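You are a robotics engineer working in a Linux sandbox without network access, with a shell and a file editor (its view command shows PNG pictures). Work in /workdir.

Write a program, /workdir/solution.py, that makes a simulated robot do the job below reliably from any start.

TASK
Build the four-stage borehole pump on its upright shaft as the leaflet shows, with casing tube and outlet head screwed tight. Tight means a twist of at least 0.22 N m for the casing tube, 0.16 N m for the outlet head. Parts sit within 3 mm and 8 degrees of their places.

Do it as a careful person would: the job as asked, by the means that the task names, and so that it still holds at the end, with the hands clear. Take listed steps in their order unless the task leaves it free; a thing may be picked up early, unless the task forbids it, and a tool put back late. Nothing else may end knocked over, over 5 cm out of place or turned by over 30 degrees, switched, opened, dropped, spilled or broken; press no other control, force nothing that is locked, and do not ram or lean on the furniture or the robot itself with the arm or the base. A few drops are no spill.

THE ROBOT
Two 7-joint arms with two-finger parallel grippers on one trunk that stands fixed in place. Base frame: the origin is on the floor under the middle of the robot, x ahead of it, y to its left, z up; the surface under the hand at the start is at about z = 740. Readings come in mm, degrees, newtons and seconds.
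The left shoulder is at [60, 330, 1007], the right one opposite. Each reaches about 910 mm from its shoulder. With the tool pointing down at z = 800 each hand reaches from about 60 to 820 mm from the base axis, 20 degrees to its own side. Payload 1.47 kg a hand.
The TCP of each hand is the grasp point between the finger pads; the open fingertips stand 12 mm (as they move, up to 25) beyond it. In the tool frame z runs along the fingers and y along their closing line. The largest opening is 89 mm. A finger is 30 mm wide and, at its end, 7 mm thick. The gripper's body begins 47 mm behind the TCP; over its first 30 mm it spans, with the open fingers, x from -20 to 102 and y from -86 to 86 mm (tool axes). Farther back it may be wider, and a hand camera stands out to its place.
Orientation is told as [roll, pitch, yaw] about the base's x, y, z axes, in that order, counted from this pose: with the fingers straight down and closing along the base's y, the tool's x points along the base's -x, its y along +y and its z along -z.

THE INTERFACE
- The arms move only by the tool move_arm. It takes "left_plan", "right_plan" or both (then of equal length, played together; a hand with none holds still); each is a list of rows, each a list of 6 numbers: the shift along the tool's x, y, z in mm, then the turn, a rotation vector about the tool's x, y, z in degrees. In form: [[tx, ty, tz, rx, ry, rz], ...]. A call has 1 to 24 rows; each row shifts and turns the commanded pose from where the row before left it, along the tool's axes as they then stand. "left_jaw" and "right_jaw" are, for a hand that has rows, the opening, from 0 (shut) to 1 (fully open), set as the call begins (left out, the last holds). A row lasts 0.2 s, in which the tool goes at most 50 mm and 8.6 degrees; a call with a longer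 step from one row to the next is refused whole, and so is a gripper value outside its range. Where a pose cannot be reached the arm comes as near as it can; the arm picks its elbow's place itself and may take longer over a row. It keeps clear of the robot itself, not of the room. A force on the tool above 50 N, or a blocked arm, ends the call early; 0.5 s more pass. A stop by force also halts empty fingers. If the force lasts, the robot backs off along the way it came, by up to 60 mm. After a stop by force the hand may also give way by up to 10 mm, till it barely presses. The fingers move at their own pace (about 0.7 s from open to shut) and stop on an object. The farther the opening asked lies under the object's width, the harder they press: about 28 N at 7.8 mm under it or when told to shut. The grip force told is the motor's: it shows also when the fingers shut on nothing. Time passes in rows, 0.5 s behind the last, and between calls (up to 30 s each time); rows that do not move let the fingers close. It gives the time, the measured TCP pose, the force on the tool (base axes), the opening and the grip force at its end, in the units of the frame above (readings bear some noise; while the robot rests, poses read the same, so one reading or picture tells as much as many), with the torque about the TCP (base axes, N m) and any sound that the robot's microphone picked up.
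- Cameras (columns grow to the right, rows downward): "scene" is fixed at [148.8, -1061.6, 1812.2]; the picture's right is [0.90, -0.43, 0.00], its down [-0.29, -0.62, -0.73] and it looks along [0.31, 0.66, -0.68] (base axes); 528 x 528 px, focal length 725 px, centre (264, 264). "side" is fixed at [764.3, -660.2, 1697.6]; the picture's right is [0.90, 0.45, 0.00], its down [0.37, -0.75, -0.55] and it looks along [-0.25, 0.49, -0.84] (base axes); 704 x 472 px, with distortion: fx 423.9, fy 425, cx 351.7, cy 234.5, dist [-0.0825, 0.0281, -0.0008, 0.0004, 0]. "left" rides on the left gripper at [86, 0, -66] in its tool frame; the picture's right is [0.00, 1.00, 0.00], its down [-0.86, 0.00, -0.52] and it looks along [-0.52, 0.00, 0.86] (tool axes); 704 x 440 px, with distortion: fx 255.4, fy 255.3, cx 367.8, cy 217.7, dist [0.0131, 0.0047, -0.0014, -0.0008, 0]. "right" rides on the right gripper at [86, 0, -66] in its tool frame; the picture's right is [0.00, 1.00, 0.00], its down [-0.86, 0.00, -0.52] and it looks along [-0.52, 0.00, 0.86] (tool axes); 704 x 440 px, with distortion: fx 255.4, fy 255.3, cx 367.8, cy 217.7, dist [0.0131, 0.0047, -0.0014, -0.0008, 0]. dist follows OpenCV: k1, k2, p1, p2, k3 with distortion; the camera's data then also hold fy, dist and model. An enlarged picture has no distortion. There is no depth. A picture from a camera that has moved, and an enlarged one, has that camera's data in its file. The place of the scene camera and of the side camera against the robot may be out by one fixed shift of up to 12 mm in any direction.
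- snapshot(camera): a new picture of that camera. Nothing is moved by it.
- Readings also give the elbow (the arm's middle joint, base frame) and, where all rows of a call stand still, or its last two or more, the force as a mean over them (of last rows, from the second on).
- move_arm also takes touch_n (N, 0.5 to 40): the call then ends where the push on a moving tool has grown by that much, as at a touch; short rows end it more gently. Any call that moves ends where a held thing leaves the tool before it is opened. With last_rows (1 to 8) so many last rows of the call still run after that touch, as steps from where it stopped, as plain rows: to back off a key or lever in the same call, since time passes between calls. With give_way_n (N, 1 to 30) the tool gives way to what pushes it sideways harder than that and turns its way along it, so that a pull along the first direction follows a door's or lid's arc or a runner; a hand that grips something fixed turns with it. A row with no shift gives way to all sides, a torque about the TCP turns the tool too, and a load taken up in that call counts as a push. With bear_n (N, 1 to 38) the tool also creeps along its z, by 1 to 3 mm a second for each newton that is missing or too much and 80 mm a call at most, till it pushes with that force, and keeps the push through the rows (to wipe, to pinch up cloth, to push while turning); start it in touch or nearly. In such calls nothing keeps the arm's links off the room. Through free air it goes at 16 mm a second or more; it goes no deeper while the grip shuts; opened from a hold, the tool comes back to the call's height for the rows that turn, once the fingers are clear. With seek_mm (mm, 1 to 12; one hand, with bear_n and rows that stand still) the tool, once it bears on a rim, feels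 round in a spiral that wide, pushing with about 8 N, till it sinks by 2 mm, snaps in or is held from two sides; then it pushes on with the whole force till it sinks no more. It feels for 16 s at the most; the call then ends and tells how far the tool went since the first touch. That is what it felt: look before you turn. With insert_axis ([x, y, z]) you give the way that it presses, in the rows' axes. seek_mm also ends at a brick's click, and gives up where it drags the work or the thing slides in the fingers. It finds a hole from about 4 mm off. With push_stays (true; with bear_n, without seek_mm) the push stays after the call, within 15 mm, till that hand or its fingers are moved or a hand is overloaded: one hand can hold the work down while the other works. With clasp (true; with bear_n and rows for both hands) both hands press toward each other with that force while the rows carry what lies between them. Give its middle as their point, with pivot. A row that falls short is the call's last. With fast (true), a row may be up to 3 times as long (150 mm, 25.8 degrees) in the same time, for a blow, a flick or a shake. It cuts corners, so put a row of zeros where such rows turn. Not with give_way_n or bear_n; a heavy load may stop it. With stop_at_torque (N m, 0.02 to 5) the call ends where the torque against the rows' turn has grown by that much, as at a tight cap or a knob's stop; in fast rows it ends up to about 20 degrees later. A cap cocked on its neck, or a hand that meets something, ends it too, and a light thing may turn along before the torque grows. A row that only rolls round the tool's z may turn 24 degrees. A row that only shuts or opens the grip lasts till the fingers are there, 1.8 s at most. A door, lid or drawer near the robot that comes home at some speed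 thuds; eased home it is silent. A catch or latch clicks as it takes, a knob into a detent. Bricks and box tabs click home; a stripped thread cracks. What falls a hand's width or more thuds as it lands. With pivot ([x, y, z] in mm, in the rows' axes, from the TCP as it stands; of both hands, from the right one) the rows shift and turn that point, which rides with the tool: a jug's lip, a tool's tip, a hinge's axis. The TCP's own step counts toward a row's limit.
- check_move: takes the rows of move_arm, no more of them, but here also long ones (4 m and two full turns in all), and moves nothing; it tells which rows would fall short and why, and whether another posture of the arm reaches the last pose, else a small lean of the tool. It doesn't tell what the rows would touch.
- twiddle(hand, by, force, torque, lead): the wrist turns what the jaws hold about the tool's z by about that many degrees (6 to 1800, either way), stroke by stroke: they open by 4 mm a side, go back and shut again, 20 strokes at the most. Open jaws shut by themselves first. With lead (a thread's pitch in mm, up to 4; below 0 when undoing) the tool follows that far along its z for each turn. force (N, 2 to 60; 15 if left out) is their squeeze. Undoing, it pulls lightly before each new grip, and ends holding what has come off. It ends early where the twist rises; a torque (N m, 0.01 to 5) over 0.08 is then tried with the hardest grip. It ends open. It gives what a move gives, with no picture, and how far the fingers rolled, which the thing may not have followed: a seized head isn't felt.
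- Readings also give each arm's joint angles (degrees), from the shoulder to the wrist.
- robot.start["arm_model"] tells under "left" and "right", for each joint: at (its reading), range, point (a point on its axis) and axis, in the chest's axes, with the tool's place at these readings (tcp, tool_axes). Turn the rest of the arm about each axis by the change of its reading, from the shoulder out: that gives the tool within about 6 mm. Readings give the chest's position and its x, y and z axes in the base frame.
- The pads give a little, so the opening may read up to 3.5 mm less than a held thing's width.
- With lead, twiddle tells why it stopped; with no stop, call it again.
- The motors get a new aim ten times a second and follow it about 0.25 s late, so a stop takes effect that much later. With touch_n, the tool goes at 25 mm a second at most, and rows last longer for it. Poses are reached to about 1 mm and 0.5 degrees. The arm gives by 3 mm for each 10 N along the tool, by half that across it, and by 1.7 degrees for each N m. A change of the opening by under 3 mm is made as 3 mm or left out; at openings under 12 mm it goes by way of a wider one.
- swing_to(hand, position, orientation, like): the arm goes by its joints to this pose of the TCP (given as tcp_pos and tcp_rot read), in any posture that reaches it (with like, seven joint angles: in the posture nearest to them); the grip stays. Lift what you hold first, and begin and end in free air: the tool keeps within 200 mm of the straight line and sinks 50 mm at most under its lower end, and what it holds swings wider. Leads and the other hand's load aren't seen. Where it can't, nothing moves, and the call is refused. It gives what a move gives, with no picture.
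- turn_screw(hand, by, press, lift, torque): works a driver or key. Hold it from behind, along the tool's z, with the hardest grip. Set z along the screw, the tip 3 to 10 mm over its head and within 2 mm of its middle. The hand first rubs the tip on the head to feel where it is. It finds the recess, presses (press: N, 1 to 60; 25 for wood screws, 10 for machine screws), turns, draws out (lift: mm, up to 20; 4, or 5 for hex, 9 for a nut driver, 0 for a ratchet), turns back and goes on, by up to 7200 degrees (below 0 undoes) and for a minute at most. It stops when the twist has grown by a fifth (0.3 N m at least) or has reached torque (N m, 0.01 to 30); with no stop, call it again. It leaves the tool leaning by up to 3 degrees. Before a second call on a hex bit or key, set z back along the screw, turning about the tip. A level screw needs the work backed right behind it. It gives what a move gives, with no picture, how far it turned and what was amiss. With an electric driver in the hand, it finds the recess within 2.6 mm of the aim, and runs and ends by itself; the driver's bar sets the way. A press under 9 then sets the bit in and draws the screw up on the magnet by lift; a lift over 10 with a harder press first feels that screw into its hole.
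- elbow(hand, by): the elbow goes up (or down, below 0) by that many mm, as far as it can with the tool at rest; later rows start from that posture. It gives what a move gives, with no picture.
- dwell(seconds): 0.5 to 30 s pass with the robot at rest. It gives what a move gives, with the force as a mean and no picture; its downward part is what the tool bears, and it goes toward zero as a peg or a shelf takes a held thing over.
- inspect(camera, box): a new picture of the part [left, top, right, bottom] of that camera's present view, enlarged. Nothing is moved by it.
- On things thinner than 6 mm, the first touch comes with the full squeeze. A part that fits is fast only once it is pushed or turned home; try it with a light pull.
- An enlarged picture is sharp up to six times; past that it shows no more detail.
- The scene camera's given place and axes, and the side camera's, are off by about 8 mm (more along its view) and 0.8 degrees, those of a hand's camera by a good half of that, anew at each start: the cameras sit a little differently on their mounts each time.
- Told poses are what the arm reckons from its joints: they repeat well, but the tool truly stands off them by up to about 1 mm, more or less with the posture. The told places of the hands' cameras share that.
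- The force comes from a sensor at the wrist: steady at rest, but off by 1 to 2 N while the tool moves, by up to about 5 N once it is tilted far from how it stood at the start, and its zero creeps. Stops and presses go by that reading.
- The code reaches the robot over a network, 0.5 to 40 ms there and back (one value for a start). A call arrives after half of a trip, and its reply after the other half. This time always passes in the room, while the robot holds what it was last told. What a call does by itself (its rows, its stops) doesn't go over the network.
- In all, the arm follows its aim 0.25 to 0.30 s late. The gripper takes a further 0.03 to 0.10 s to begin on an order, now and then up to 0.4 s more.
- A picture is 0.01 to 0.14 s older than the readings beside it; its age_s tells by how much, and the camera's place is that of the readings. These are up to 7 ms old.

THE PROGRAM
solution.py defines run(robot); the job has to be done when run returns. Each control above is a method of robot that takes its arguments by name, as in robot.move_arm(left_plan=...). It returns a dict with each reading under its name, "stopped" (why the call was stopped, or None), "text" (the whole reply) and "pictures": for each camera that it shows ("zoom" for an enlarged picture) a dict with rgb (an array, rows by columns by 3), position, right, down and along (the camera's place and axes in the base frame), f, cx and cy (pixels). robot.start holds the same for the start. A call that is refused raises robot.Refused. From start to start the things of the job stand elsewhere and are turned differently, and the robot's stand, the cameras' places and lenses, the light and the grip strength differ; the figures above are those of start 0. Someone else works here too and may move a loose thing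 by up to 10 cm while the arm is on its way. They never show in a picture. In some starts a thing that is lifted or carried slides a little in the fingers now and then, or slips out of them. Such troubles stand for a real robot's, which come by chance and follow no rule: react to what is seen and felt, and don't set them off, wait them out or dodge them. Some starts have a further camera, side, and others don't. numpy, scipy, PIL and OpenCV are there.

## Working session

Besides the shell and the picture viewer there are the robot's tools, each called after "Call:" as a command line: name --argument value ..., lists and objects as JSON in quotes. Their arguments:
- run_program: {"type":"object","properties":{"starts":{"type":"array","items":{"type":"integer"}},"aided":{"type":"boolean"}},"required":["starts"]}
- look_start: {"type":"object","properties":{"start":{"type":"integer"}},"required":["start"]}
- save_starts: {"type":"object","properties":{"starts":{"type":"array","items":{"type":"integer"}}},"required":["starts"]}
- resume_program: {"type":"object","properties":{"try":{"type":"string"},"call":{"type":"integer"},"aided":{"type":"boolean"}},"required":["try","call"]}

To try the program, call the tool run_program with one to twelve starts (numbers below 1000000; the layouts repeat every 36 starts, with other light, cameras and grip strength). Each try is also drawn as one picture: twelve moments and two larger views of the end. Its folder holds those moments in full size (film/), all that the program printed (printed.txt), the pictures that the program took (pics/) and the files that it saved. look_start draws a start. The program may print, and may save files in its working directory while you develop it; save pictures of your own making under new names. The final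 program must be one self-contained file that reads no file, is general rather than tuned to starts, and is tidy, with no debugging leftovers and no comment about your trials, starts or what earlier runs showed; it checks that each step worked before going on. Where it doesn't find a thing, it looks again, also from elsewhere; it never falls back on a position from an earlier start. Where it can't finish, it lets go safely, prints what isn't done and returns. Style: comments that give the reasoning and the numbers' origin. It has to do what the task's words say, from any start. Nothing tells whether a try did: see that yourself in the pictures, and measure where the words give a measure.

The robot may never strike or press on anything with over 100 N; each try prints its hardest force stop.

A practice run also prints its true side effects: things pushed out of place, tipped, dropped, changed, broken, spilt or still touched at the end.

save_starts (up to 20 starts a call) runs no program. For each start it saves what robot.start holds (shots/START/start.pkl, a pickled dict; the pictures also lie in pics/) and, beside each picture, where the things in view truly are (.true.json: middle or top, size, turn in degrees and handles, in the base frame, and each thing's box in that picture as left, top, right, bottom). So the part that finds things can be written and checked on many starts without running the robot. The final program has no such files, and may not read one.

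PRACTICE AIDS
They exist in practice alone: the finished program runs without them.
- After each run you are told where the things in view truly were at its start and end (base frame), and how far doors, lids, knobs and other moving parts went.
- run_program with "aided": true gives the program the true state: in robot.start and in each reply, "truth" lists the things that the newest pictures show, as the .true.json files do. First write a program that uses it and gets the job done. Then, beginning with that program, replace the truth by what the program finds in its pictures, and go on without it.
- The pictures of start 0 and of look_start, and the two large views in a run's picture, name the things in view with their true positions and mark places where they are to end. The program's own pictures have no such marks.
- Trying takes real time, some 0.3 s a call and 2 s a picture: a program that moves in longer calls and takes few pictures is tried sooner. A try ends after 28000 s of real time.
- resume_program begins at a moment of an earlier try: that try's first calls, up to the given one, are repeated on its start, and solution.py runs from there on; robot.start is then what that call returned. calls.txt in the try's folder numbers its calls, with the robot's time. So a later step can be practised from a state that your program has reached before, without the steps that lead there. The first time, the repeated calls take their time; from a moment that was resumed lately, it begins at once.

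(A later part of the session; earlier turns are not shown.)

```bash
cd /workdir; cat src/25_room.py src/30_hand.py src/40_bench.py
```

```text
# ----------------------------------------------------------------- clearance

FULL_OPENING = 88.8
FINGER_HALF_WIDTH = 15.0
BODY_RADIUS = 80.0      # of the arms and their pedestals, with the margin that the robot keeps from itself


def finger_reach(opening):
    """How far the fingertips stand beyond the TCP. The fingers ride on 55 mm links that are
    upright at 20 mm opening, which gives the stated 12 mm when open and 25 mm at most."""
    return 25 - 54.8 + np.sqrt(54.8 ** 2 - (opening / 2 - 10) ** 2)


def hand_balls(opening):
    """Balls (x, y, z, radius in the tool's frame) that wrap the hand; the fingers' come first."""
    tip, pad = finger_reach(opening), opening / 2
    finger = [(x, pad + 3.5, tip - 4, 4.5) for x in (-11, -4, 4, 11)]
    finger += [(x, pad + 6, tip - back, 7.5) for x in (-8, 8) for back in (14, 28)]
    link = [(0, pad + 12, tip - 46, 12), (0, 44 + opening / 3, -43 - opening / 4.5, 15)]
    body = [(0, y, -68, 23) for y in (-32, 0, 32)] + [(0, y, -100, 29) for y in (-24, 24)]
    body += [(20, y, -59, 15) for y in (-14, 0, 14)]                    # the palm's front edge
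    body += [(0, 0, -135, 42), (0, 0, -185, 45), (0, 0, -240, 50)]
    body += [(-38, 0, -95, 27), (90, 0, -75, 20), (62, 0, -97, 12)]     # back box, camera, its stick
    return np.array([(x, s * y, z, r) for x, y, z, r in finger + link for s in (1, -1)] + body)


FINGER_BALLS = 16


def block(foot, height, radius=0.0, length=0.0, width=0.0, heading=0.0):
    """An upright obstacle: a rectangle with `radius` added all round, or just a round post."""
    return np.array(foot[:2]), BENCH + height, radius, np.array([length, width]) / 2, turn(heading * UP)[:2, :2]


class Room:
    """What is in a hand's way: blocks, the leaning leaflet and the robot's own body."""

    def __init__(self, blocks, leaflet=None, body=()):
        self.blocks = blocks
        self.leaflet = leaflet                # middle of its foot, and the heading away from the robot
        self.body = body                      # middles of balls

    def gaps(self, centres, radii):
        """Each ball's distance from the nearest thing, the bench top aside."""
        gap = np.full(centres.shape[:-1], 500.0)
        for middle, top, radius, half, axes in self.blocks:
            beside = np.linalg.norm(np.maximum(np.abs((centres[..., :2] - middle) @ axes) - half, 0), axis=-1) - radius
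            above = centres[..., 2] - top
            outside = np.hypot(np.maximum(beside, 0), np.maximum(above, 0))
            gap = np.minimum(gap, outside + np.minimum(np.maximum(beside, above), 0))
        if len(self.body):
            gap = np.minimum(gap, cdist(centres.reshape(-1, 3), self.body).min(1).reshape(gap.shape) - BODY_RADIUS)
        if self.leaflet is not None:
            foot, heading = self.leaflet
            back, along = (centres - foot) @ level(heading), (centres - foot) @ level(heading + 90)
            up, lean = centres[..., 2] - BENCH, np.radians(LEAFLET_LEAN)
            faces = np.stack([up * np.sin(lean) - back * np.cos(lean),
                              np.abs(along) - LEAFLET_WIDTH / 2, up - LEAFLET_HEIGHT])
            gap = np.minimum(gap, faces.max(0))
        return gap - radii


# -------------------------------------------------------------------- motion

HAND_AT_ZERO = np.diag([-1.0, 1.0, -1.0])     # tool axes at roll = pitch = yaw = 0
CAMERA_ON_TOOL = np.array([86.0, 0.0, -66.0])
CAMERA_LOOK = np.array([-0.5176, 0.0, 0.8556])
STILL = [[0.0] * 6]
TOUCH = 6.0                                   # N; well over the 2 N that the sensor is off in motion
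OUT_OF_REACH = 1000.0                         # as a cost


@dataclass
class Grip:
    """A part in the fingers; its foot and its directions are in the tool's frame."""
    kind: Kind
    foot: np.ndarray
    axis: np.ndarray
    flats: np.ndarray = None                  # the way that one flat of an impeller's bore faces

    def balls(self):
        end = min(15.0, self.kind.height / 2)
        return np.array([[*(self.foot + height * self.axis), np.hypot(self.kind.radius, end)]
                         for height in np.linspace(end, self.kind.height - end, 5)])


def posture_cost(joints):
    """Grows as the elbow folds up or stretches out, and as the wrist twists or straightens: a
    straight wrist has to spin round for small moves."""
    elbow, forearm, wrist, roll = joints[:, 3:].T
    return ((np.maximum(elbow - 140, 0) / 10) ** 2 + (np.maximum(60 - elbow, 0) / 15) ** 2
            + (forearm / 110) ** 4 + (roll / 110) ** 4 + (np.maximum(35 - np.abs(wrist), 0) / 8) ** 2)


def shortage(gaps):
    """Cost of the gaps at fingers, hand and arm; steep where one is much less than wanted."""
    return sum(30 * (np.maximum(wanted - gap, 0) / wanted) ** 2 for gap, wanted in zip(gaps, (7, 16, 30)))


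class Hand:
    """One arm with its gripper and camera."""

    def __init__(self, robot, name):
        self.robot, self.name = robot, name
        self.side = 1 if name == "left" else -1
        start = robot.start
        self.chain = Chain(start["arm_model"][name], np.array(start["chest position"]), self.side)
        self.camera = start["pictures"][name]
        self.mount = np.zeros(6)              # the camera's error on its mount, see find_mount()
        self.wood = None                      # the bench's colour, known once it is calibrated
        self.grip = None
        self.parking = np.array([380.0, self.side * 450.0, 1100.0]), attitude(self.side * 20, 15)
        self.read(start)
        self.aim = self.tcp, self.tool        # the commanded pose, from which rows count

    def read(self, reply):
        def told(key):
            return np.array(reply[f"{self.name}_{key}"], float)
        self.tcp, self.joints = told("tcp_pos"), told("joint angles")
        self.tool = Rotation.from_euler("xyz", told("tcp_rot"), degrees=True).as_matrix() @ HAND_AT_ZERO
        self.force, self.torque = told("contact_force"), told("ft_torque")
        self.opening = float(told("grip_width"))
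        self.stopped = reply["stopped"]
        if self.stopped:
            self.aim = self.tcp, self.tool
        if self.grip and self.opening < self.grip.kind.width - 4:
            note("LOST", self.name, self.tcp, self.opening)
            self.grip = None
            raise Setback("it slipped out of the fingers")

    def foot(self):
        """Where the foot of the part in the fingers is."""
        return self.tcp + self.tool @ self.grip.foot

    # ---- moves along straight lines

    def rows(self, rows, opening=None, **options):
        if opening is not None:
            options[self.name + "_jaw"] = float(np.clip(opening / FULL_OPENING, 0, 1))
        reply = self.robot.move_arm(**{self.name + "_plan": rows}, **options)
        note_move("rows", self, reply, len(rows), options)
        self.read(reply)

    def line(self, tcp, tool=None, **options):
        """Go straight towards a pose. Returns False where the move was stopped."""
        start, axes = self.aim
        tool = axes if tool is None else tool
        spin = turn_of(axes.T @ tool)
        count = int(max(1, np.ceil(np.linalg.norm(tcp - start) / 40), np.ceil(np.linalg.norm(spin) / 8)))
        rows = [[*((axes @ turn(spin * i / count)).T @ (tcp - start) / count).tolist(), *(spin / count).tolist()]
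                for i in range(count)]
        self.aim = np.array(tcp, float), tool
        for first in range(0, count, 24):
            self.rows(rows[first:first + 24], **options)
            if self.stopped:
                return False
        return True

    def go(self, tcp, tool=None, within=1.2, **options):
        """Go straight to a pose through free air, and see that it is reached."""
        tool = self.aim[1] if tool is None else tool
        for _ in range(3):
            if not self.line(tcp, tool, **options):
                raise Setback("the hand was stopped on its way")
            if np.linalg.norm(self.tcp - tcp) > within:
                self.rest()
            if np.linalg.norm(self.tcp - tcp) <= within:
                return
            # In awkward postures the arm falls short and says nothing; rows then count from there.
            self.aim = self.tcp, self.tool
        if np.linalg.norm(self.tcp - tcp) > 2 * within:
            raise Setback("the arm does not reach")

    def rise(self, height):
        if self.aim[0][2] < height:
            self.go(at_height(self.aim[0], height), within=4)

    def feel_down(self, depth):
        """Go down by so much at most; True where that ended at a touch."""
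        return not self.line(self.aim[0] - depth * UP, touch_n=TOUCH)

    def jaws(self, opening):
        """Set the opening; opening the jaws lets go of what they hold."""
        if opening > self.opening:
            self.grip = None
        if abs(opening - self.opening) > 1:
            self.rows(STILL, opening)

    def rest(self):
        """Stand still for a steady force reading."""
        self.rows(STILL * 2)
        return self.force

    # ---- judging ways

    def pedestal(self):
        return np.linspace(at_height(self.chain.shoulder, BENCH), self.chain.shoulder, 6)

    def parked_arm(self):
        """Points along the arm, from the shoulder to the camera, as it stands when parked."""
        tcp, tool, points, _ = (value[0] for value in self.chain.forward(self.chain.solve(*self.parking)[0]))
        corners = np.array([*points[[0, 3, 4, 6]], tcp, tcp + tool @ CAMERA_ON_TOOL])
        return np.linspace(corners[:-1], corners[1:], 6).reshape(-1, 3)

    def clearance(self, room, joints, opening=None, grip=None):
        """For rows of postures: the least gap at the fingers, at the rest of the hand and at the arm."""
        tcp, tool, points, axes = self.chain.forward(np.reshape(joints, (-1, 7)))
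        balls = hand_balls(self.opening if opening is None else opening)
        centres = tcp[:, None] + balls[:, :3] @ tool.transpose(0, 2, 1)
        gaps = room.gaps(centres, balls[:, 3])
        body = slice(FINGER_BALLS, None)
        gaps[:, body] = np.minimum(gaps[:, body], centres[:, body, 2] - balls[body, 3] - BENCH)
        if grip:
            load = grip.balls()
            gaps = np.hstack([gaps, room.gaps(tcp[:, None] + load[:, :3] @ tool.transpose(0, 2, 1), load[:, 3])])
        # The forearm lies along joint 5's axis, 343 mm long, and is thickest at the wrist.
        wrist, elbow = points[:, 4], points[:, 3]
        along = axes[:, 4] * np.sign(np.sum(axes[:, 4] * (elbow - wrist), 1, keepdims=True))
        arm = np.stack([wrist + along * far for far in range(0, 350, 57)] + [elbow], 1)
        radii = np.array([62, 58, 52, 48, 48, 48, 48, 65])
        arm_gaps = np.minimum(room.gaps(arm, radii), arm[..., 2] - radii - BENCH)
        return gaps[:, :FINGER_BALLS].min(1), gaps[:, FINGER_BALLS:].min(1), arm_gaps.min(1)

    def carrying_costs(self, room, joints, grip, stops):
        """The worst cost met on straight lines from that posture through the stops, and that of the
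        last posture. Each stop is a pair of TCPs and tool axes, with a row for each way to be judged."""
        joints = np.tile(joints, (len(stops[0][0]), 1))
        tcp, tool = self.chain.forward(joints)[:2]
        worst = np.zeros(len(joints))
        for next_tcp, next_tool in stops:
            spin = turn_of(tool.transpose(0, 2, 1) @ next_tool)
            steps = 1 + int(max(np.linalg.norm(next_tcp - tcp, axis=1).max() / 60, np.linalg.norm(spin, axis=1).max() / 15))
            for share in np.arange(1, steps + 1) / steps:
                joints, reached = self.chain.solve(tcp + share * (next_tcp - tcp), tool @ turn(share * spin), joints)
                gaps = self.clearance(room, joints, grip.kind.width, grip)
                worst = np.maximum(worst, posture_cost(joints) + shortage(gaps) + OUT_OF_REACH * ~reached)
            tcp, tool = next_tcp, next_tool
        return worst + posture_cost(joints)

    # ---- moves by the joints

    def swing(self, tcp, tool, joints):
        angles = Rotation.from_matrix(tool @ HAND_AT_ZERO).as_euler("xyz", degrees=True)
        reply = self.robot.swing_to(hand=self.name, position=tcp.tolist(), orientation=angles.tolist(),
                                    like=joints.tolist())
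        self.aim = tcp, tool
        note_move("swing", self, reply, np.abs(reply[self.name + "_joint angles"] - joints).max())
        self.read(reply)
        if self.stopped:
            raise Setback("the hand was stopped on its way")

    def travel(self, room, tcp, tool, joints=None):
        """Take the empty hand to a pose by a way that is clear: a swing, with a straight rise
        before it and a straight descent after it where that is needed.

        Swings also put the arm back into a chosen posture; in rows alone, elbow and wrist
        drift until a joint is at its limit."""
        tcp = np.array(tcp, float)
        if joints is None:
            joints = self.chain.solve(tcp, tool)[0][0]
        # The way should be 30 mm clear, or no tighter than its ends are.
        wanted = min(30.0, np.min(self.clearance(room, [self.joints, joints])) - 3)
        for height in (0, 950, 1000, 1050, 1100, 1150):
            start, end = (at_height(point, max(point[2], height)) for point in (self.aim[0], tcp))
            first, last = self.chain.solve([start, end], [self.aim[1], tool], [self.joints, joints])[0]
            postures = np.linspace([self.joints, first, last], [first, last, joints], 25).reshape(-1, 7)
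            lowest = self.chain.forward(postures)[0][:, 2].min()
            if np.min(self.clearance(room, postures)) < wanted or lowest < min(tcp[2], self.tcp[2]) - 15:
                continue
            if start[2] > self.aim[0][2] and not self.line(start):
                raise Setback("the hand was stopped on its way")
            try:
                self.swing(end, tool, last)
            except self.robot.Refused as why:
                note("  refused", why, start, end)
                continue
            if end[2] > tcp[2]:
                self.go(tcp, within=4)
            return
        raise Setback(f"the {self.name} hand finds no clear way")

    # ---- pictures

    def pixels(self, points):
        """Roughly where the camera now sees these points; the lens distorts little."""
        across = np.array([0.0, 1.0, 0.0])
        axes = self.tool @ np.column_stack([across, np.cross(CAMERA_LOOK, across), CAMERA_LOOK])
        local = (points - self.tcp - self.tool @ CAMERA_ON_TOOL) @ axes - self.mount[:3]
        return local[..., :2] / local[..., 2:] * self.camera["f"] + [self.camera["cx"], self.camera["cy"]]

    def picture(self, box):
        reply = self.robot.inspect(camera=self.name, box=[int(round(edge)) for edge in box])
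        return reply["pictures"]["zoom"]

    def wide_picture(self):
        """The middle of the camera's view, down to the fingertips."""
        middle, tips = self.pixels(self.tcp + self.tool @ [FINGER_HALF_WIDTH, 0, finger_reach(self.opening)])
        return self.picture([middle - 220, 0, middle + 220, tips - 6])

    def close_up(self, point, radius):
        """An enlarged view that holds a ball of this radius round the point."""
        size = np.array(self.camera["rgb"].shape[1::-1])
        ray = unit(point - self.tcp - self.tool @ CAMERA_ON_TOOL)
        across = np.array([self.tool[:, 1], unit(np.cross(ray, self.tool[:, 1]))])
        pixels = self.pixels(point + radius * np.vstack([across, -across]))
        # Beyond six times, enlarging shows no more.
        half = size / 2 * np.clip((np.ptp(pixels, axis=0) / size).max(), 1 / 6, 1)
        middle = np.clip((pixels.min(0) + pixels.max(0)) / 2, half, size - half)
        note("  picture", self.name, point, radius)
        return View(self.picture([*(middle - half), *(middle + half)]), self.mount, self.wood)

    def calibrate(self, pictures):
        """Learn the camera's mount and the bench's colour, if these pictures agree well enough."""
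        wood = np.median(np.vstack([picture["rgb"].reshape(-1, 3) for picture in pictures]), 0)
        mount, error = find_mount([View(picture, np.zeros(6), wood) for picture in pictures])
        note("calibrated", self.name, mount, error, wood)
        if error < 0.6:
            self.mount, self.wood = mount, wood


# ------------------------------------------------------------ the bench's map

# Places of the right hand's camera (x, y, z, heading, lean) for a look round; the left hand's are
# their mirror image. They see every spot twice or more, lie well above all that stands on the
# bench, and differ enough in heading, lean and height to tell the camera's mount.
SURVEY = ((430, -420, 1130, -30, 10), (740, -400, 1120, -20, 16), (560, -300, 1060, 80, 16),
          (720, -150, 1120, 10, 22), (560, -80, 1180, -50, 25), (430, -150, 1130, 20, 16))
SECOND_SURVEY = ((400, -280, 1080, 10, 16), (600, -470, 1080, -40, 16), (800, -330, 1100, 0, 25),
                 (660, -250, 1060, 40, 16), (680, 0, 1080, 30, 22), (440, 0, 1080, 50, 16))


class Bench:
    """What is known of the things on the bench, kept up to date by looking."""

    def __init__(self, hands):
        self.hands = hands
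        self.things = []                      # loose parts
        self.axis = None                      # foot of the pump's axis
        self.stack_top = BASE.height          # of what is built so far
        self.leaflet = None
        self.plate, self.trays = [], []       # blocks
        self.tried = []                       # hands and places of their wrists, in the step at hand

    def top(self):
        """Height of the tallest thing on the bench, the leaflet aside."""
        return max(SHAFT_TOP, self.stack_top)

    def other(self, hand):
        return self.hands[self.hands[0] is hand]

    def room(self, hand=None, without=None, pump=True):
        """The obstacles, with the robot's body as that hand meets it, if one is given.
        Until the pump is found, all the bench is taken to be as tall as its shaft."""
        if self.axis is None:
            return Room([block((0, 0), SHAFT_TOP, 2000)])
        # Other people's work, which is not mapped, begins about 700 mm to either side of the pump.
        blocks = self.trays + [block(self.axis + [200, side * 890, 0], 400, 0, 700, 400) for side in (1, -1)]
        for thing in self.things:
            kind = thing.kind
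            if thing is without:
                continue
            if thing.heading is None:
                blocks.append(block(thing.foot, kind.height, kind.radius))
            else:
                blocks.append(block(thing.foot, 2 * kind.radius, 0, kind.height, 2 * kind.radius, thing.heading))
        if pump:
            blocks += [block(self.axis, 22, 35), block(self.axis, self.stack_top, 30),
                       block(self.axis, SHAFT_TOP, SHAFT_RADIUS), *self.plate]
        body = np.vstack([hand.pedestal(), self.other(hand).pedestal(), self.other(hand).parked_arm()]) if hand else ()
        return Room(blocks, self.leaflet, body)

    def repeats(self, hand, tcps, tools):
        """Cost of poses that are like one that has been tried in vain, so that a new try differs."""
        wrists = tcps - WRIST_TO_TCP * tools[..., 2]
        return sum(8.0 * (np.linalg.norm(wrists - wrist, axis=-1) < 90) for other, wrist in self.tried if other == hand.name)

    def record_try(self, hand, tcp, tool):
        self.tried.append((hand.name, tcp - WRIST_TO_TCP * tool[:, 2]))

    def park(self, hand):
        """Take the hand up and aside, out of the other one's way."""
        if np.linalg.norm(hand.tcp - hand.parking[0]) > 10:
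            hand.travel(self.room(), *hand.parking)

    def call(self, hand, tcp, tool, joints=None):
        """Bring this hand, open, to a pose, with the other one out of its way."""
        self.park(self.other(hand))
        hand.jaws(FULL_OPENING)
        hand.travel(self.room(), tcp, tool, joints)

    def tour(self, hand, places):
        """Pictures from those of these places of the camera that the hand gets to."""
        pictures = []
        for x, y, z, heading, lean in places:
            tool = attitude(-hand.side * heading, lean)
            try:
                self.call(hand, np.array([x, -hand.side * y, z]) - tool @ CAMERA_ON_TOOL, tool)
            except Setback as why:
                note("  tour", why)
                continue
            pictures.append(hand.wide_picture())
        return pictures

    def survey(self, needed):
        """Map the bench; look from further places if one of the needed parts is not found."""
        pictures = {hand: [] for hand in self.hands}
        for places in (SURVEY, SECOND_SURVEY):
            for hand in self.hands:
                pictures[hand] += self.tour(hand, places)
                if hand.wood is None and pictures[hand]:
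                    hand.calibrate(pictures[hand])
            if all(hand.wood is not None for hand in self.hands):
                self.draw_map([View(picture, hand.mount, hand.wood) for hand in self.hands for picture in pictures[hand]],
                              needed)
                if self.axis is not None and not self.missing(needed):
                    return
        if self.axis is None:
            raise Setback("the pump's base is not found")

    def missing(self, needed):
        return Counter(needed) - Counter(thing.kind for thing in self.things)

    def draw_map(self, views, needed):
        found = find_round_things(views, (BASE, *LOOSE_KINDS) if self.axis is None else set(needed))
        found.sort(key=lambda thing: -thing.score)
        if self.axis is None:
            self.axis = next((thing.foot for thing in found if thing.kind is BASE), None)
            if self.axis is None:
                return
            self.plate = find_plate(views, self.axis)
        self.leaflet = find_leaflet(views) or self.leaflet
        self.trays = find_trays(views)
        self.things = []
        for thing in found:
            if self.missing(needed)[thing.kind] and np.linalg.norm(thing.foot - self.axis) > 50:
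                self.things.append(thing)
            else:
                note("  ignored", thing.kind.name, thing.foot, thing.score)
        if self.missing(needed)[TUBE]:
            tube = find_lying_tube(views, self.room())
            self.things += [tube] if tube else []
        note("MAP", self.axis, self.leaflet, [kind.name for kind in self.missing(needed)])
        for t in self.things: note("   ", t.kind.name, t.foot, t.score, t.heading)

    def add_newcomers(self, view):
        """Add what this view shows in places that were free, since someone may have moved a part."""
        room = self.room()
        newcomers = [thing for thing in find_round_things([view], {thing.kind for thing in self.things} - {TUBE})
                     if room.gaps(thing.foot + UP, thing.kind.radius) > -3]
        for t in newcomers: note("  NEW", t.kind.name, t.foot, t.score)
        self.things += newcomers
        return newcomers

    @staticmethod
    def free_spots(room, kind, near, count=5):
        """Places with room all round for a part and the fingers, spread out, the nearest first."""
        spots = np.array([[x, y, BENCH] for x in range(400, 720, 20) for y in range(-460, 461, 20)], float)
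        gaps = room.gaps(spots + UP, kind.radius)
        spots = spots[gaps >= min(60, gaps.max())]
        chosen = []
        for spot in sorted(spots, key=lambda spot: np.linalg.norm(spot - near)):
            if all(np.linalg.norm(spot - other) > 110 for other in chosen):
                chosen.append(spot)
        return np.array(chosen[:count])
```

```bash
cd /workdir; cat src/50_parts.py src/55_stack.py
```

```text
# ------------------------------------------------------------ planning a grasp

# With the fingers leaning by 44 degrees, the shaft passes in front of the palm, so that a part can
# be carried all the way home, and the hand's camera stands almost straight above the part.
LEAN = 44.0
FITTING_LEANS = LEAN, 40, 50
HEADROOM = 20.0                               # under a part as it is carried over the pump

# Ways to hold the lying tube: the fingers' lean, and how far ahead of its middle they take it.
# That end is turned up, and the palm has to clear it.
LYING_HOLDS = (-22, 29), (-12, 24), (0, 34), (30, -34), (45, -44)


@dataclass
class Grasp:
    cost: float
    thing: Thing
    hand: Hand
    tool: np.ndarray
    offset: np.ndarray                        # of the TCP from the thing's foot
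    opening: float
    joints: np.ndarray
    grip: Grip


def grip_pose(kind, heading, lean, low):
    """TCP (from the part's foot) and tool axes for holding an upright part. It is held by the pads'
    lowest corners, a little behind its middle, where the pads' edges have risen by 1.8 mm at most."""
    tool = attitude(heading, lean)
    behind = 1.8 / np.tan(np.radians(np.maximum(lean, 22)))
    corner = np.outer(low, UP) - behind[:, None] * level(heading)
    return corner - tool @ [-FINGER_HALF_WIDTH, 0, finger_reach(kind.width)], tool


def upright_grasps(bench, thing, leans=FITTING_LEANS, lows=(0,), pump=True):
    """For each hand and opening, the best way to take an upright part with one of these leans.
    The fingers go as low as they may on that kind, or down to one of `lows` if that is higher."""
    kind, grasps = thing.kind, []
    ways = np.meshgrid(np.arange(-180.0, 180, 7.5), leans, np.unique(np.maximum(lows, kind.low)))
    headings, leans, lows = (values.ravel() for values in ways)
    offsets, tools = grip_pose(kind, headings, leans, lows)
    for hand in bench.hands:
        room = bench.room(hand, without=thing, pump=pump)
        joints, reached = hand.chain.solve(thing.foot + offsets, tools)
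        raised, also = hand.chain.solve(at_height(thing.foot, BENCH + bench.top() + HEADROOM) + offsets, tools, joints)
        strain = np.max([posture_cost(joints + share * (raised - joints)) for share in (0, 0.5, 1)], 0)
        strain += shortage(hand.clearance(room, raised, FULL_OPENING)) + bench.repeats(hand, thing.foot + offsets, tools)
        for play in (16, 9):
            gaps = hand.clearance(room, joints, kind.width + play)
            costs = strain + shortage(gaps) + np.abs(leans - LEAN) / 8 + (16 - play) / 3 + lows - kind.low
            costs[~reached | ~also | (np.min(gaps, 0) < 0)] = OUT_OF_REACH
            i = costs.argmin()
            grip = Grip(kind, -offsets[i] @ tools[i], UP @ tools[i])
            grasps.append(Grasp(costs[i], thing, hand, tools[i], offsets[i], kind.width + play, joints[i], grip))
    return grasps


def moving_grasps(bench, thing):
    """Ways to take a part that is only to be stood somewhere else. The fingers may then lean
    less, and may stay above the pump's 5 mm plate."""
    if thing.heading is not None:
        return lying_grasps(bench, thing)
    return upright_grasps(bench, thing, (LEAN, 31, 20, 12, 4), (0, 7))


def lying_grasps(bench, thing):
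    """Ways to take the lying tube, each with the cost of then standing it on end."""
    kind, grasps = thing.kind, []
    for hand, heading, (lean, ahead) in itertools.product(bench.hands, thing.heading + np.array([0, 180]), LYING_HOLDS):
        room = bench.room(hand, without=thing)
        tool, upward = attitude(heading, lean), np.sign(ahead) * level(heading)
        offset = (kind.radius + 4) * UP + ahead * level(heading)
        grip = Grip(kind, (kind.radius * UP - kind.height / 2 * upward - offset) @ tool, upward @ tool)
        joints, reached = hand.chain.solve(thing.foot + offset, tool)
        raised, also = hand.chain.solve(thing.foot + offset + (bench.top() + HEADROOM) * UP, tool, joints)
        gaps = hand.clearance(room, joints, kind.width + 20)
        if reached and also and np.min(gaps) > 0:
            cost = (posture_cost(joints) + shortage(gaps))[0] + standing_plan(bench, room, hand, raised[0], grip)[0]
            cost += bench.repeats(hand, thing.foot + offset, tool)
            grasps.append(Grasp(cost, thing, hand, tool, offset, kind.width + 20, joints[0], grip))
    return grasps


def least_cost(grasps):
    return min((grasp.cost for grasp in grasps), default=OUT_OF_REACH)


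def uprighted(tool, grip):
    """The tool's axes, turned by the least that brings the held part upright."""
    return Rotation.align_vectors([UP], [tool @ grip.axis])[0].as_matrix() @ tool


def standing_plan(bench, room, hand, joints, grip):
    """The best way, from that posture, to stand what the hand holds on a free spot: its cost,
    the spot, the height from which the part comes down on it, and the tool's axes."""
    tcp, tool = (value[0] for value in hand.chain.forward(joints[None])[:2])
    ways = itertools.product(bench.free_spots(room, grip.kind, tcp), (90.0, bench.top() + HEADROOM), range(-120, 121, 30))
    spots, heights, turns = (np.array(column) for column in zip(*ways))
    tools = turn(np.outer(turns, UP)) @ uprighted(tool, grip)
    ends = spots - tools @ grip.foot
    costs = hand.carrying_costs(room, joints, grip, [(ends + np.outer(heights, UP), tools), (ends, tools)])
    costs += np.linalg.norm(ends - tcp, axis=1) / 300 + np.abs(turns) / 100
    best = costs.argmin()
    return costs[best], spots[best], heights[best], tools[best]


# ------------------------------------------------------ picking up, setting down

def locate(view, thing, reach):
    """Correct a thing's place by this view, which has to show it within `reach` of there."""
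    if thing.heading is None:
        foot, score = fit([view], round_outline(thing.kind.rings), thing.foot, (reach, reach, 0))
        there = score > 0.5
    else:
        seen = fit_lying_tube([view], (*thing.foot[:2], thing.heading), reach)
        foot, score, there = seen.foot, seen.score, seen.score > 0.3
    note("  located", foot - thing.foot, score, there)
    if not there:
        raise Setback("it is not where it was")
    thing.foot = foot


def pick_up(bench, find_grasps):
    """Take a part in the best of the ways that find_grasps() gives, and lift it clear of all
    other things. Returns the hand that holds it."""
    for _ in range(3):
        grasps = find_grasps()
        if least_cost(grasps) >= OUT_OF_REACH:
            raise Setback("it cannot be reached")
        grasp = min(grasps, key=lambda grasp: grasp.cost)
        hand, thing, kind = grasp.hand, grasp.thing, grasp.thing.kind
        note("TAKE", kind.name, thing.foot, hand.name, "heading", bearing(grasp.tool[:, 1]) + 90, "lean", np.degrees(np.arcsin(grasp.tool[2, 0])), grasp.opening, grasp.cost)
        above = thing.foot + grasp.offset + (bench.top() + HEADROOM) * UP
        bench.record_try(hand, thing.foot + grasp.offset, grasp.tool)
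        bench.call(hand, above, grasp.tool, hand.chain.solve(above, grasp.tool, grasp.joints)[0][0])
        view = hand.close_up(thing.top(), 110)
        locate(view, thing, 6)
        if not bench.add_newcomers(view):
            break
    # The last stretch is felt, from above the tallest loose thing.
    hand.go(thing.foot + grasp.offset + 75 * UP, within=4, opening=grasp.opening)
    if not hand.line(thing.foot + grasp.offset, touch_n=TOUCH):
        raise Setback("something is in the fingers' way")
    view = hand.close_up(thing.top(), kind.radius + 10 if thing.heading is None else 100)
    locate(view, thing, 4)
    if np.linalg.norm(thing.foot + grasp.offset - hand.tcp) > 1.2:
        hand.go(thing.foot + grasp.offset)
    grip = grasp.grip
    if kind is IMPELLER:
        grip.flats = level(find_bore(view, thing.foot, 0, 30)) @ hand.tool
    hand.jaws(0)
    note("  shut", hand.opening)
    # The head is an octagon, which the jaws may meet across its corners.
    if not -2 < hand.opening - kind.width < (4.5 if kind is HEAD else 2):
        raise Setback("the fingers have not closed on it")
    # The jaws centre the part along their closing line.
    grip.foot += (thing.foot + grasp.offset - hand.tcp) @ hand.tool * [1, 0, 1]
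    hand.grip = grip
    bench.things.remove(thing)
    hand.rise(above[2])
    return hand


def find_bore(view, foot, heading, reach):
    """The heading of one of the flats in an impeller's bore."""
    start = *(foot + IMPELLER.height * UP), heading
    (*_, heading), score = fit([view], polygon_outline(6, BORE_APOTHEM), start, (1, 1, 0, reach))
    note("  bore", heading - start[3], score)
    if score < 0.35:
        raise Setback("its bore does not show")
    return heading


def set_down(bench, hand):
    """Stand what the hand holds on a free spot of the bench."""
    kind = hand.grip.kind
    cost, spot, height, tool = standing_plan(bench, bench.room(hand), hand, hand.joints, hand.grip)
    note("SET DOWN", kind.name, cost, spot, height)
    end = spot - tool @ hand.grip.foot
    hand.go(end + height * UP, tool, within=4)
    hand.go(end + 50 * UP, within=4)
    if not hand.feel_down(62):
        raise Setback("it does not touch the bench")
    note("  stood", hand.foot() - spot)
    thing = Thing(kind, at_height(hand.foot(), BENCH))
    bench.things.append(thing)
    hand.jaws(FULL_OPENING)
    hand.rise(end[2] + 90)


# ------------------------------------------------------------ building the pump

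HEIGHTS = dict(STEPS)
SEATED = 1.7            # heights by touch are good to 1.2 mm; a part that rides on a rim is 3 mm high
TRIES = 5

# What shows the axis once the shaft's tip is covered, and the height of its foot.
GUIDES = {POPPET: (SEAT, HEIGHTS[SEAT]), TUBE: (SEAT, HEIGHTS[SEAT]), HEAD: (TUBE, HEIGHTS[TUBE] - THREAD_TRAVEL)}


class Builder:
    """Carries out the leaflet's steps."""

    def __init__(self, robot):
        self.robot = robot
        self.hands = [Hand(robot, "right"), Hand(robot, "left")]
        self.bench = Bench(self.hands)
        self.steps = list(STEPS)              # still to do
        self.loose = None                     # tube or head that is on but not yet tight
        self.flats = 0.0                      # heading of one of the shaft's flats

    def build(self):
        """Do all that is left to do; raises Setback where a step fails time and again."""
        while self.steps or self.loose:
            self.bench.tried = []
            checkpoint(self, len(STEPS) - len(self.steps))  # dev
            for failures in range(TRIES):
                try:
                    if failures or self.bench.axis is None:
                        self.clear_hands()
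                        self.bench.survey([kind for kind, _ in self.steps])
                    self.screw() if self.loose else self.add_part(*self.steps[0])
                    break
                except (Setback, self.robot.Refused) as why:
                    print(f"{self.left_to_do()[0]}: {why}")
                    note("SETBACK", self.left_to_do()[0], why)
            else:
                raise Setback("it failed time and again")

    def left_to_do(self):
        tightening = [f"tighten the {self.loose.name}"] if self.loose else []
        return tightening + [f"fit the {kind.name}" for kind, _ in self.steps]

    def clear_hands(self):
        """Take the hands straight up out of whatever they are in, and set down what they hold."""
        for hand in self.hands:
            lowest = hand.foot()[2] if hand.grip else hand.tcp[2] - 30
            if not hand.grip:
                hand.jaws(hand.opening + 10)
            hand.rise(hand.tcp[2] + BENCH + self.bench.top() + HEADROOM - lowest)
            if hand.grip:
                set_down(self.bench, hand)

    # ---- adding a part

    def add_part(self, kind, height):
        bench = self.bench
        if bench.missing([kind for kind, _ in self.steps])[kind]:
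            # A part that left the fingers and is not on the bench may have gone down the shaft.
            hand, axis = self.come_over_pump(kind, height)
            seated = False
        else:
            hand = self.fetch(kind)
            axis = self.bring_over(hand, height)
            seated = self.lower(hand, axis, height)
            hand.jaws(hand.opening + 8)
        if not seated:
            self.press_home(hand, kind, axis, height)
        hand.rise(hand.tcp[2] + bench.top() + HEADROOM - height)
        self.check_placed(hand, kind, axis + height * UP)
        bench.stack_top = max(bench.stack_top, height + kind.height)
        self.steps.pop(0)
        self.loose = kind if kind in TIGHT else None

    def fetch(self, kind):
        """Pick up a part of this kind, ready to be fitted; returns the hand that holds it.
        One that lies on its side, or is hard to get at, is first stood on a free spot."""
        bench = self.bench

        def to_fit():
            return [grasp for thing in bench.things if thing.kind is kind and thing.heading is None
                    for grasp in upright_grasps(bench, thing)]

        def to_move():
            return [grasp for thing in bench.things if thing.kind is kind for grasp in moving_grasps(bench, thing)]
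        direct = least_cost(to_fit())
        if direct > 15 and least_cost(to_move()) < direct - 8:
            set_down(bench, pick_up(bench, to_move))
        return pick_up(bench, to_fit)

    def bring_over(self, hand, height):
        """Bring the held part onto the axis, just above the pump and with its bore turned to fit.
        Part and axis are measured from one pose, so that the arm's and the camera's errors cancel."""
        bench, grip = self.bench, hand.grip
        turns = np.arange(-150.0, 151, 10)
        if grip.kind is IMPELLER:
            turns = wrap(self.flats - bearing(hand.tool @ grip.flats), 60) + np.arange(-120, 121, 60)
        tools = turn(np.outer(turns, UP)) @ hand.aim[1]
        homes = bench.axis + height * UP - tools @ grip.foot
        # The camera looks past the front of the part, or down through the tube.
        back = 0 if grip.kind is TUBE else grip.kind.radius + 16
        lookouts = homes + (bench.top() + 15 - height) * UP - back * level(bearing(tools[:, :, 1]) + 90)
        costs = hand.carrying_costs(bench.room(hand, pump=False), hand.joints, grip, [(lookouts, tools), (homes, tools)])
        best = np.argmin(costs + np.abs(turns) / 100)
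        note("  carry", turns[best], costs[best])
        if costs[best] >= OUT_OF_REACH:
            raise Setback("it cannot be brought to the pump as it is held")
        hand.go(lookouts[best], tools[best], within=4)
        self.measure_load(hand)
        axis = self.find_axis(hand, grip.kind)
        tool = hand.aim[1]
        if grip.kind is IMPELLER:
            tool = turn(wrap(self.flats - bearing(hand.tool @ grip.flats), 60) * UP) @ tool
        tool = uprighted(tool, grip)
        hand.go(axis + (bench.top() + 12) * UP - tool @ grip.foot, tool)
        return axis

    def measure_load(self, hand):
        """See where the part sits in the fingers."""
        grip, kind, expected = hand.grip, hand.grip.kind, hand.foot()
        view = hand.close_up(Thing(kind, expected).top(), kind.radius + 10)
        outline = held_outline(kind, hand.tool[:, 1])
        # From above, height shows only as size: to about 1.5 mm, and not at all for small parts.
        foot, score = fit([view], outline, expected, (4, 4, 9 if kind.radius > 10 else 0))
        note("  held", foot - expected, score)
        if abs(foot[2] - expected[2]) < 1.5:
            foot, score = fit([view], outline, at_height(foot, expected[2]), (1, 1, 0), 3)
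        if score < 0.4:
            raise Setback("it does not sit right in the fingers")
        if kind is TUBE:
            # Its lower rim shows from inside, and tells whether it hangs straight.
            rim, score = fit([view], round_outline([(kind.rings[0][0], 0)]), foot, (4, 4, 0))
            note("  rim", rim - foot, score)
            if score > 0.4:
                grip.axis, foot = unit(foot + kind.height * UP - rim) @ hand.tool, rim
        grip.foot = (foot - hand.tcp) @ hand.tool
        if kind is IMPELLER:
            grip.flats = level(find_bore(view, foot, bearing(hand.tool @ grip.flats), 12)) @ hand.tool

    def find_axis(self, hand, kind):
        """The foot of the pump's axis as this hand's camera sees it."""
        axis = self.bench.axis
        if kind in GUIDES:
            guide, height = GUIDES[kind]
            view = hand.close_up(axis + (height + guide.height) * UP, guide.radius + 8)
            seen, score = fit([view], round_outline(guide.rings[:2]), axis + height * UP, (3, 3, 0))
        else:
            view = hand.close_up(axis + SHAFT_TOP * UP, 15)
            start = *(axis + SHAFT_TOP * UP), 0
            (*seen, self.flats), score = fit([view], polygon_outline(6, TIP_APOTHEM), start, (3, 3, 0, 30))
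        note("  axis", hand.name, at_height(seen, BENCH) - axis, self.flats, score)
        if score < 0.5:
            raise Setback("the pump's axis does not show")
        return at_height(seen, BENCH)

    def lower(self, hand, axis, height):
        """Take the held part down the axis till it touches. Returns whether that was at its own
        height; a little higher, it may be home all the same, having slid down in the fingers."""
        def excess():
            return hand.foot()[2] - BENCH - height
        for attempt in range(3):
            if attempt:
                hand.go(hand.tcp + at_height(axis - hand.foot(), 3))
            # A touch is only felt for sure when the move would go on by 10 mm.
            touched = hand.feel_down(excess() + 10)
            note("  down", touched, excess(), hand.foot() - axis)
            if not touched or abs(excess()) > SEATED:
                self.measure_load(hand)
            if touched and excess() < SEATED:
                note("PUT", hand.grip.kind.name, height, excess())
                return excess() > -SEATED
        if not touched or excess() > 12:
            raise Setback("it does not go home")
        return False

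    def come_over_pump(self, kind, height):
        """Bring an empty hand over the axis, as if it had brought this part. Returns it and the axis."""
        place = Thing(kind, self.bench.axis + height * UP)
        grasp = min(upright_grasps(self.bench, place, pump=False), key=lambda grasp: grasp.cost)
        above = self.bench.axis + grasp.offset + (self.bench.top() + 2 * HEADROOM) * UP
        self.bench.call(grasp.hand, above, grasp.tool, grasp.hand.chain.solve(above, grasp.tool, grasp.joints)[0][0])
        return grasp.hand, self.find_axis(grasp.hand, kind)

    def press_home(self, hand, kind, axis, height):
        """Press on a part with the fingertips' lowest edges, and check its height by that touch."""
        radius, level_, _ = kind.bands[0]
        # The tips are 7 mm thick, and have to pass the shaft.
        opening = max(2 * radius - 7, 2 * SHAFT_RADIUS + 1.5)
        edge = hand.aim[1] @ [-FINGER_HALF_WIDTH, 0, finger_reach(opening)]
        goal = axis + (height + level_) * UP - edge
        hand.go(at_height(hand.aim[0], max(hand.aim[0][2], goal[2] + 15)), within=4)
        hand.go(at_height(goal, hand.aim[0][2]), opening=opening)
        touched = hand.feel_down(hand.aim[0][2] - goal[2] + 10)
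        excess = hand.tcp[2] - goal[2]
        note("  pressed", kind.name, touched, excess)
        hand.go(hand.aim[0] + 4 * UP, within=4, opening=kind.width + 12)
        if not touched or abs(excess) > SEATED:
            raise Setback("it is not in its place")

    def check_placed(self, hand, kind, home):
        """See that the part has stayed in its place."""
        hand.go(hand.aim[0] - 8 * level(bearing(hand.tool[:, 1]) + 90), within=4, opening=FULL_OPENING)
        view = hand.close_up(home + kind.height * UP, kind.radius + 12)
        foot, score = fit([view], round_outline(kind.rings), home, (3, 3, 0))
        note("  placed", foot - home, score, likeness(view, kind, foot))
        if score < 0.35 or np.linalg.norm(foot - home) > 2.5:
            raise Setback("it does not show in its place")

    # ---- screwing

    def screw(self):
        """Turn the tube or the head down from above, till it holds more than the torque asked."""
        bench, kind = self.bench, self.loose
        # The pads then lie on the tube's wall below its thread, or on the head's flats.
        tcp = bench.axis + (HEIGHTS[kind] + kind.height - (12 if kind is TUBE else -8)) * UP
        tools = attitude(np.arange(-180.0, 180, 5), np.zeros(72))
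        choices = []
        for hand in self.hands:
            joints, reached = hand.chain.solve(np.tile(tcp, (len(tools), 1)), tools)
            # With the last joint at zero, the strokes can be long in both directions.
            costs = posture_cost(joints) + (joints[:, 6] / 20) ** 2 + OUT_OF_REACH * ~reached
            choices.append((costs.min(), hand, tools[costs.argmin()], joints[costs.argmin()]))
        _, hand, tool, joints = min(choices, key=lambda choice: choice[0])
        bench.call(hand, tcp + 60 * UP, tool, hand.chain.solve(tcp + 60 * UP, tool, joints)[0][0])
        if not hand.line(tcp, touch_n=TOUCH, opening=kind.width + 20):
            raise Setback("something is in the fingers' way")
        turned = 0
        for _ in range(4):
            # A third more than asked allows for the sensor's error and for the thread's settling.
            reply = self.robot.twiddle(hand=hand.name, by=720, force=20, torque=TIGHT[kind] * 4 / 3, lead=THREAD_LEAD)
            note_move("twiddle", hand, reply, reply["fingers rolled"])
            hand.read(reply)
            hand.aim = hand.tcp, hand.tool
            turned += reply["fingers rolled"]
            if hand.stopped:
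                break
        note("SCREWED", kind.name, turned, hand.stopped)
        if "rose to the torque" not in (hand.stopped or ""):
            raise Setback("it does not come tight")
        hand.jaws(FULL_OPENING)
        hand.rise(tcp[2] + 60)
        self.loose = None


def run(robot):
    robot = Counting(robot)  # dev
    builder = Builder(robot)
    finish(builder)


def finish(builder):
    robot = builder.robot
    try:
        builder.build()
        print("The pump is built; casing tube and outlet head are tight.")
    except Setback:
        print("Not done:", ", ".join(builder.left_to_do()))
    try:
        builder.clear_hands()
        for hand in builder.hands:
            builder.bench.park(hand)
    except (Setback, robot.Refused) as why:
        print("The hands could not be taken aside:", why)
```

```bash
cd /workdir; cat dev.py; cat ed.py lg.sh pk.py mont.py; cat e3.py; ls; ls runs | tail -50
```

```text
import glob
for _f in sorted(glob.glob('/workdir/src/[1-8]*.py')): exec(compile(open(_f).read(),_f,'exec'))
import json,time,pickle,os
def pic(f):
    j=json.load(open(f[:-4]+'.json'));j['rgb']=cv2.imread(f)[...,::-1].copy();return j
def load(f,fix=np.zeros(6),wood=np.array([150.,125,105])):
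    return View(pic(f),fix,wood)
class Fake:
    def __init__(s,n=0):
        s.start=pickle.load(open(f'/workdir/shots/{n}/start.pkl','rb'))
def truth(s):
    names={}
    for f in glob.glob(f'/workdir/shots/{s}/pics/*.true.json'):
        for t in json.load(open(f))['things']:
            names[(t['name'],tuple(t['centre']))]=t
    return list(names.values())
np.set_printoptions(precision=2,suppress=True,linewidth=200)
def bench_of(s):
    f=Fake(s);B=Bench([Hand(f,'right'),Hand(f,'left')])
    T,B.axis,B.leaflet,B.fixtures=pickle.load(open(f'/workdir/map{s}.pkl','rb'))
    K={k.name:k for k in LOOSE_KINDS};B.things=[Thing(K[n],p,1,h) for n,p,h in T];return B
import re
def calib(d):
    o={}
    for l in open(d+'/log.txt'):
        if l.startswith('calibrated'):
            a=re.findall(r'\[.*?\]',l);o[l.split()[1]]=(np.array(eval(a[0])),np.array(eval(a[1])))
    return o
class Counting:
    """counts the calls, so that checkpoints know their number"""
    def __init__(s,robot,n=0): s.r=robot;s.n=n;s.start=robot.start;s.Refused=robot.Refused
    def __getattr__(s,k):
        f=getattr(s.r,k)
        def g(**a):
            o=f(**a);s.n+=1
            return o
        return g
import io
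class _P(pickle.Pickler):
    def persistent_id(s,o):
        if isinstance(o,Counting): return ('robot',)
        if isinstance(o,Kind): return ('kind',o.name)
        if isinstance(o,type) and globals().get(o.__name__) is o and o.__module__ not in ('numpy',): return ('cls',o.__name__)
def checkpoint(b,tag):
    r=b.hands[0].robot
    with open(f'ck_{tag}_{r.n}.pkl','wb') as f: _P(f).dump(freeze(b))
    note('CHECKPOINT',tag,r.n)
def freeze(b):
    B=dict(b.bench.__dict__);B.pop('hands');B['things']=[dict(t.__dict__) for t in B['things']]
    return dict(hands=[{k:v for k,v in h.__dict__.items() if k not in('chain','camera','grip')} for h in b.hands],cams=[{k:(v if k!='rgb' else v.shape) for k,v in h.camera.items()} for h in b.hands],grips=[h.grip and h.grip.__dict__ for h in b.hands],chains=[h.chain.__dict__ for h in b.hands],bench=B,b={k:v for k,v in b.__dict__.items() if k not in('hands','bench')})
def restore(robot,path):
    path=sorted(glob.glob(path),key=lambda p:int(p[:-4].split('_')[-1]))[0]
    r=Counting(robot,int(path[:-4].split('_')[-1]))
    class U(pickle.Unpickler):
        def persistent_load(s,p):
            if p[0]=='robot': return r
            if p[0]=='kind': return next(k for k in globals().values() if isinstance(k,Kind) and k.name==p[1])
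            return globals()[p[1]]
    d=U(open(path,'rb')).load()
    b=Builder.__new__(Builder);b.__dict__.update(d['b']);b.hands=[]
    for h,c,cam,g in zip(d['hands'],d['chains'],d['cams'],d['grips']):
        H=Hand.__new__(Hand);H.__dict__.update(h);H.chain=Chain.__new__(Chain);H.chain.__dict__.update(c);b.hands.append(H)
        H.camera=dict(cam,rgb=np.zeros(cam['rgb'],np.uint8));H.grip=g and Grip(**g)
    b.bench=Bench(b.hands);b.bench.__dict__.update(d['bench']);b.bench.things=[Thing(**t) for t in d['bench']['things']]
    return b
def resumed(robot,path):
    b=restore(robot,path)
    st=robot.start
    if 'right_tcp_pos' not in st: st=robot.dwell(seconds=0.5)
    for h in b.hands: h.read(st);h.aim=h.tcp,h.tool
    return b

def which(robot):
    return min(range(20),key=lambda n:np.linalg.norm(np.array(Fake(n).start['right_tcp_pos'])-robot.start['right_tcp_pos']))
def sub(f,a,b,cnt=1):
    import glob
    f=glob.glob('/workdir/src/'+f+'*')[0]
    s=open(f).read(); assert a in s,(f,a); open(f,'w').write(s.replace(a,b,cnt))
#!/bin/bash
# compact view of a run's log
grep -v -e picture -e '^  rows' -e '^  swing' -e '^    ' $1/log.txt | cut -c1-${2:-200}
# usage: pk.py rundir regex [n]: list the pictures taken just before log lines matching regex
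import sys,re,glob
d=sys.argv[1];pics=sorted(p for p in glob.glob(d+'/pics/*zoom*.png'))
calls=[l.split() for l in open(d+'/calls.txt')]
insp=[int(c[0]) for c in calls if c[-1]=='inspect']
n=0;out=[]
for l in open(d+'/log.txt'):
    m=re.match(r'  (rows|swing|twiddle) \w+ (\d+)',l)
    if m: n=int(m[2])
    if l.startswith('  picture'): n+=1
    if re.search(sys.argv[2],l) and n in insp: out.append(pics[insp.index(n)-len(insp)])
print(*out)
import sys,glob,cv2,numpy as np
# usage: mont.py cols width files...
cols=int(sys.argv[1]);w=int(sys.argv[2]);fs=sys.argv[3:]
ims=[]
for f in fs:
    i=cv2.imread(f);i=cv2.resize(i,(w,int(i.shape[0]*w/i.shape[1])),interpolation=cv2.INTER_AREA)
    cv2.putText(i,f.split('/')[-1][:-4],(3,14),0,.5,(0,255,255),1);ims.append(i)
h=max(i.shape[0] for i in ims)
ims=[np.pad(i,((0,h-i.shape[0]),(0,0),(0,0))) for i in ims]
while len(ims)%cols: ims.append(ims[0]*0)
cv2.imwrite('/workdir/v/a.png',np.vstack([np.hstack(ims[i:i+cols]) for i in range(0,len(ims),cols)]))

def run(robot):
    n=which(robot)
    robot=Counting(robot)
    b=Builder(robot);bench=b.bench
    needed=[k for k,_ in STEPS]
    bench.survey(needed)
    rng=np.random.default_rng(n)
    todo=[t for t in bench.things if t.kind is not TUBE]
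    out=[]
    for t in todo:
        try:
            h=pick_up(bench,lambda:upright_grasps(bench,t))
            k=t.kind
            spot=bench.free_spots(bench.room(h),k,t.foot,3)[rng.integers(2)]
            d=level(rng.uniform(0,360))
            foot0=h.foot();off=h.tcp-foot0
            h.go(at_height(spot,foot0[2])-60*d+off,within=5)
            ax=level(rng.uniform(0,360))
            tilt=rng.choice([0,0,10,25])
            h.go(h.aim[0],turn(tilt*ax)@h.aim[1],within=8)
            h.grip=None
            h.line(h.aim[0]+120*d,turn(rng.uniform(-20,20)*UP)@h.aim[1],opening=k.width+6)
            h.jaws(FULL_OPENING)
            r=robot.dwell(seconds=2)
            tool=attitude(bearing(h.tool[:,1])+90,31)
            bench.call(h,spot+330*UP-tool@CAMERA_ON_TOOL,tool)
            r=robot.inspect(camera=h.name,box=[200,60,520,300])
            name=lambda x:x['name'].split()[-1]
            T=[x for x in r['truth'] if name(x)==k.name.split()[-1] and not any(np.linalg.norm(np.array(x['centre'][:2])-o.foot[:2])<4 for o in bench.things)]
            T=min(T,key=lambda x:np.linalg.norm(np.array(x['centre'][:2])-spot[:2]),default=None)
            note('DROP',k.name,tilt,robot.n,spot,T and (T['centre'],T['tilt'],T['yaw']))
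            bench.things.append(Thing(k,at_height(T['centre'] if T else spot,BENCH)))
        except (Setback,robot.Refused) as e:
            note('SKIP',t.kind.name,e)
            try: b.clear_hands()
            except Setback: pass
    for h in b.hands:
        bench.tour(h,SURVEY)
    checkpoint(b,'end')
__pycache__
cal0.py
cal012.pkl
dev.py
dr.py
e1.py
e2.py
e3.py
ed.py
exp_tube.py
lg.sh
lib0.py
log.txt
m2.py
map0.pkl
map11.pkl
map13.pkl
map2.pkl
map3.pkl
map5.pkl
map6.pkl
map9.pkl
meas.py
mkdev.sh
mont.py
pics
pk.py
runs
shots
solution.py
src
src_v0
start0
tr.py
v
010_start0
011_start0
012_start0
012_start11
012_start13
012_start2
012_start3
012_start5
012_start6
012_start9
013_start0
014_start0
015_start0
016_start0
017_start0
018_start0
019_start0
020_start0
021_start0
022_start0
023_start0
024_start0
025_start0
026_start0
027_start0
028_start0
029_start1
030_start1
030_start2
031_start13
031_start2
031_start3
031_start4
031_start7
031_start9
032_start9
033_start9
034_start9
035_start9
036_start9
037_start9
038_start9
039_start3
039_start7
040_start2
040_start7
041_start0
041_start11
041_start5
041_start6
```

View /workdir/start0/pics/000_side.png

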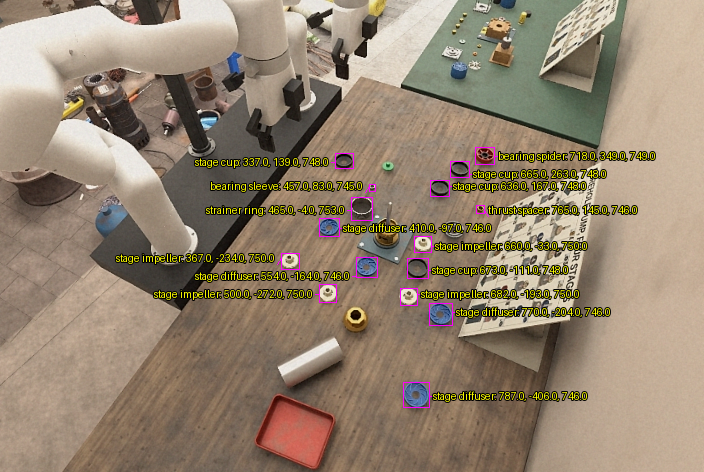

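```bash
cd /workdir; ls v | head -80; ls runs/031_start9 | head -50; ls runs/031_start9/pics | wc -l; cat start0/pics/000_side.true.json 2>/dev/null | head -c 3000; ls shots/0/pics
```

```text
a.png
b.png
calls.txt
ck_0_0.pkl
ck_10_231.pkl
ck_11_248.pkl
ck_12_267.pkl
ck_13_287.pkl
ck_14_305.pkl
ck_15_322.pkl
ck_16_340.pkl
ck_17_358.pkl
ck_18_375.pkl
ck_19_437.pkl
ck_19_443.pkl
ck_1_44.pkl
ck_2_60.pkl
ck_3_77.pkl
ck_4_96.pkl
ck_5_113.pkl
ck_6_164.pkl
ck_7_180.pkl
ck_8_196.pkl
ck_9_214.pkl
film
film.png
log.txt
pics
printed.txt
solution.py
470
000_left.json
000_left.png
000_left.true.json
000_right.json
000_right.png
000_right.true.json
000_scene.json
000_scene.png
000_scene.true.json
000_side.json
000_side.png
000_side.true.json
```

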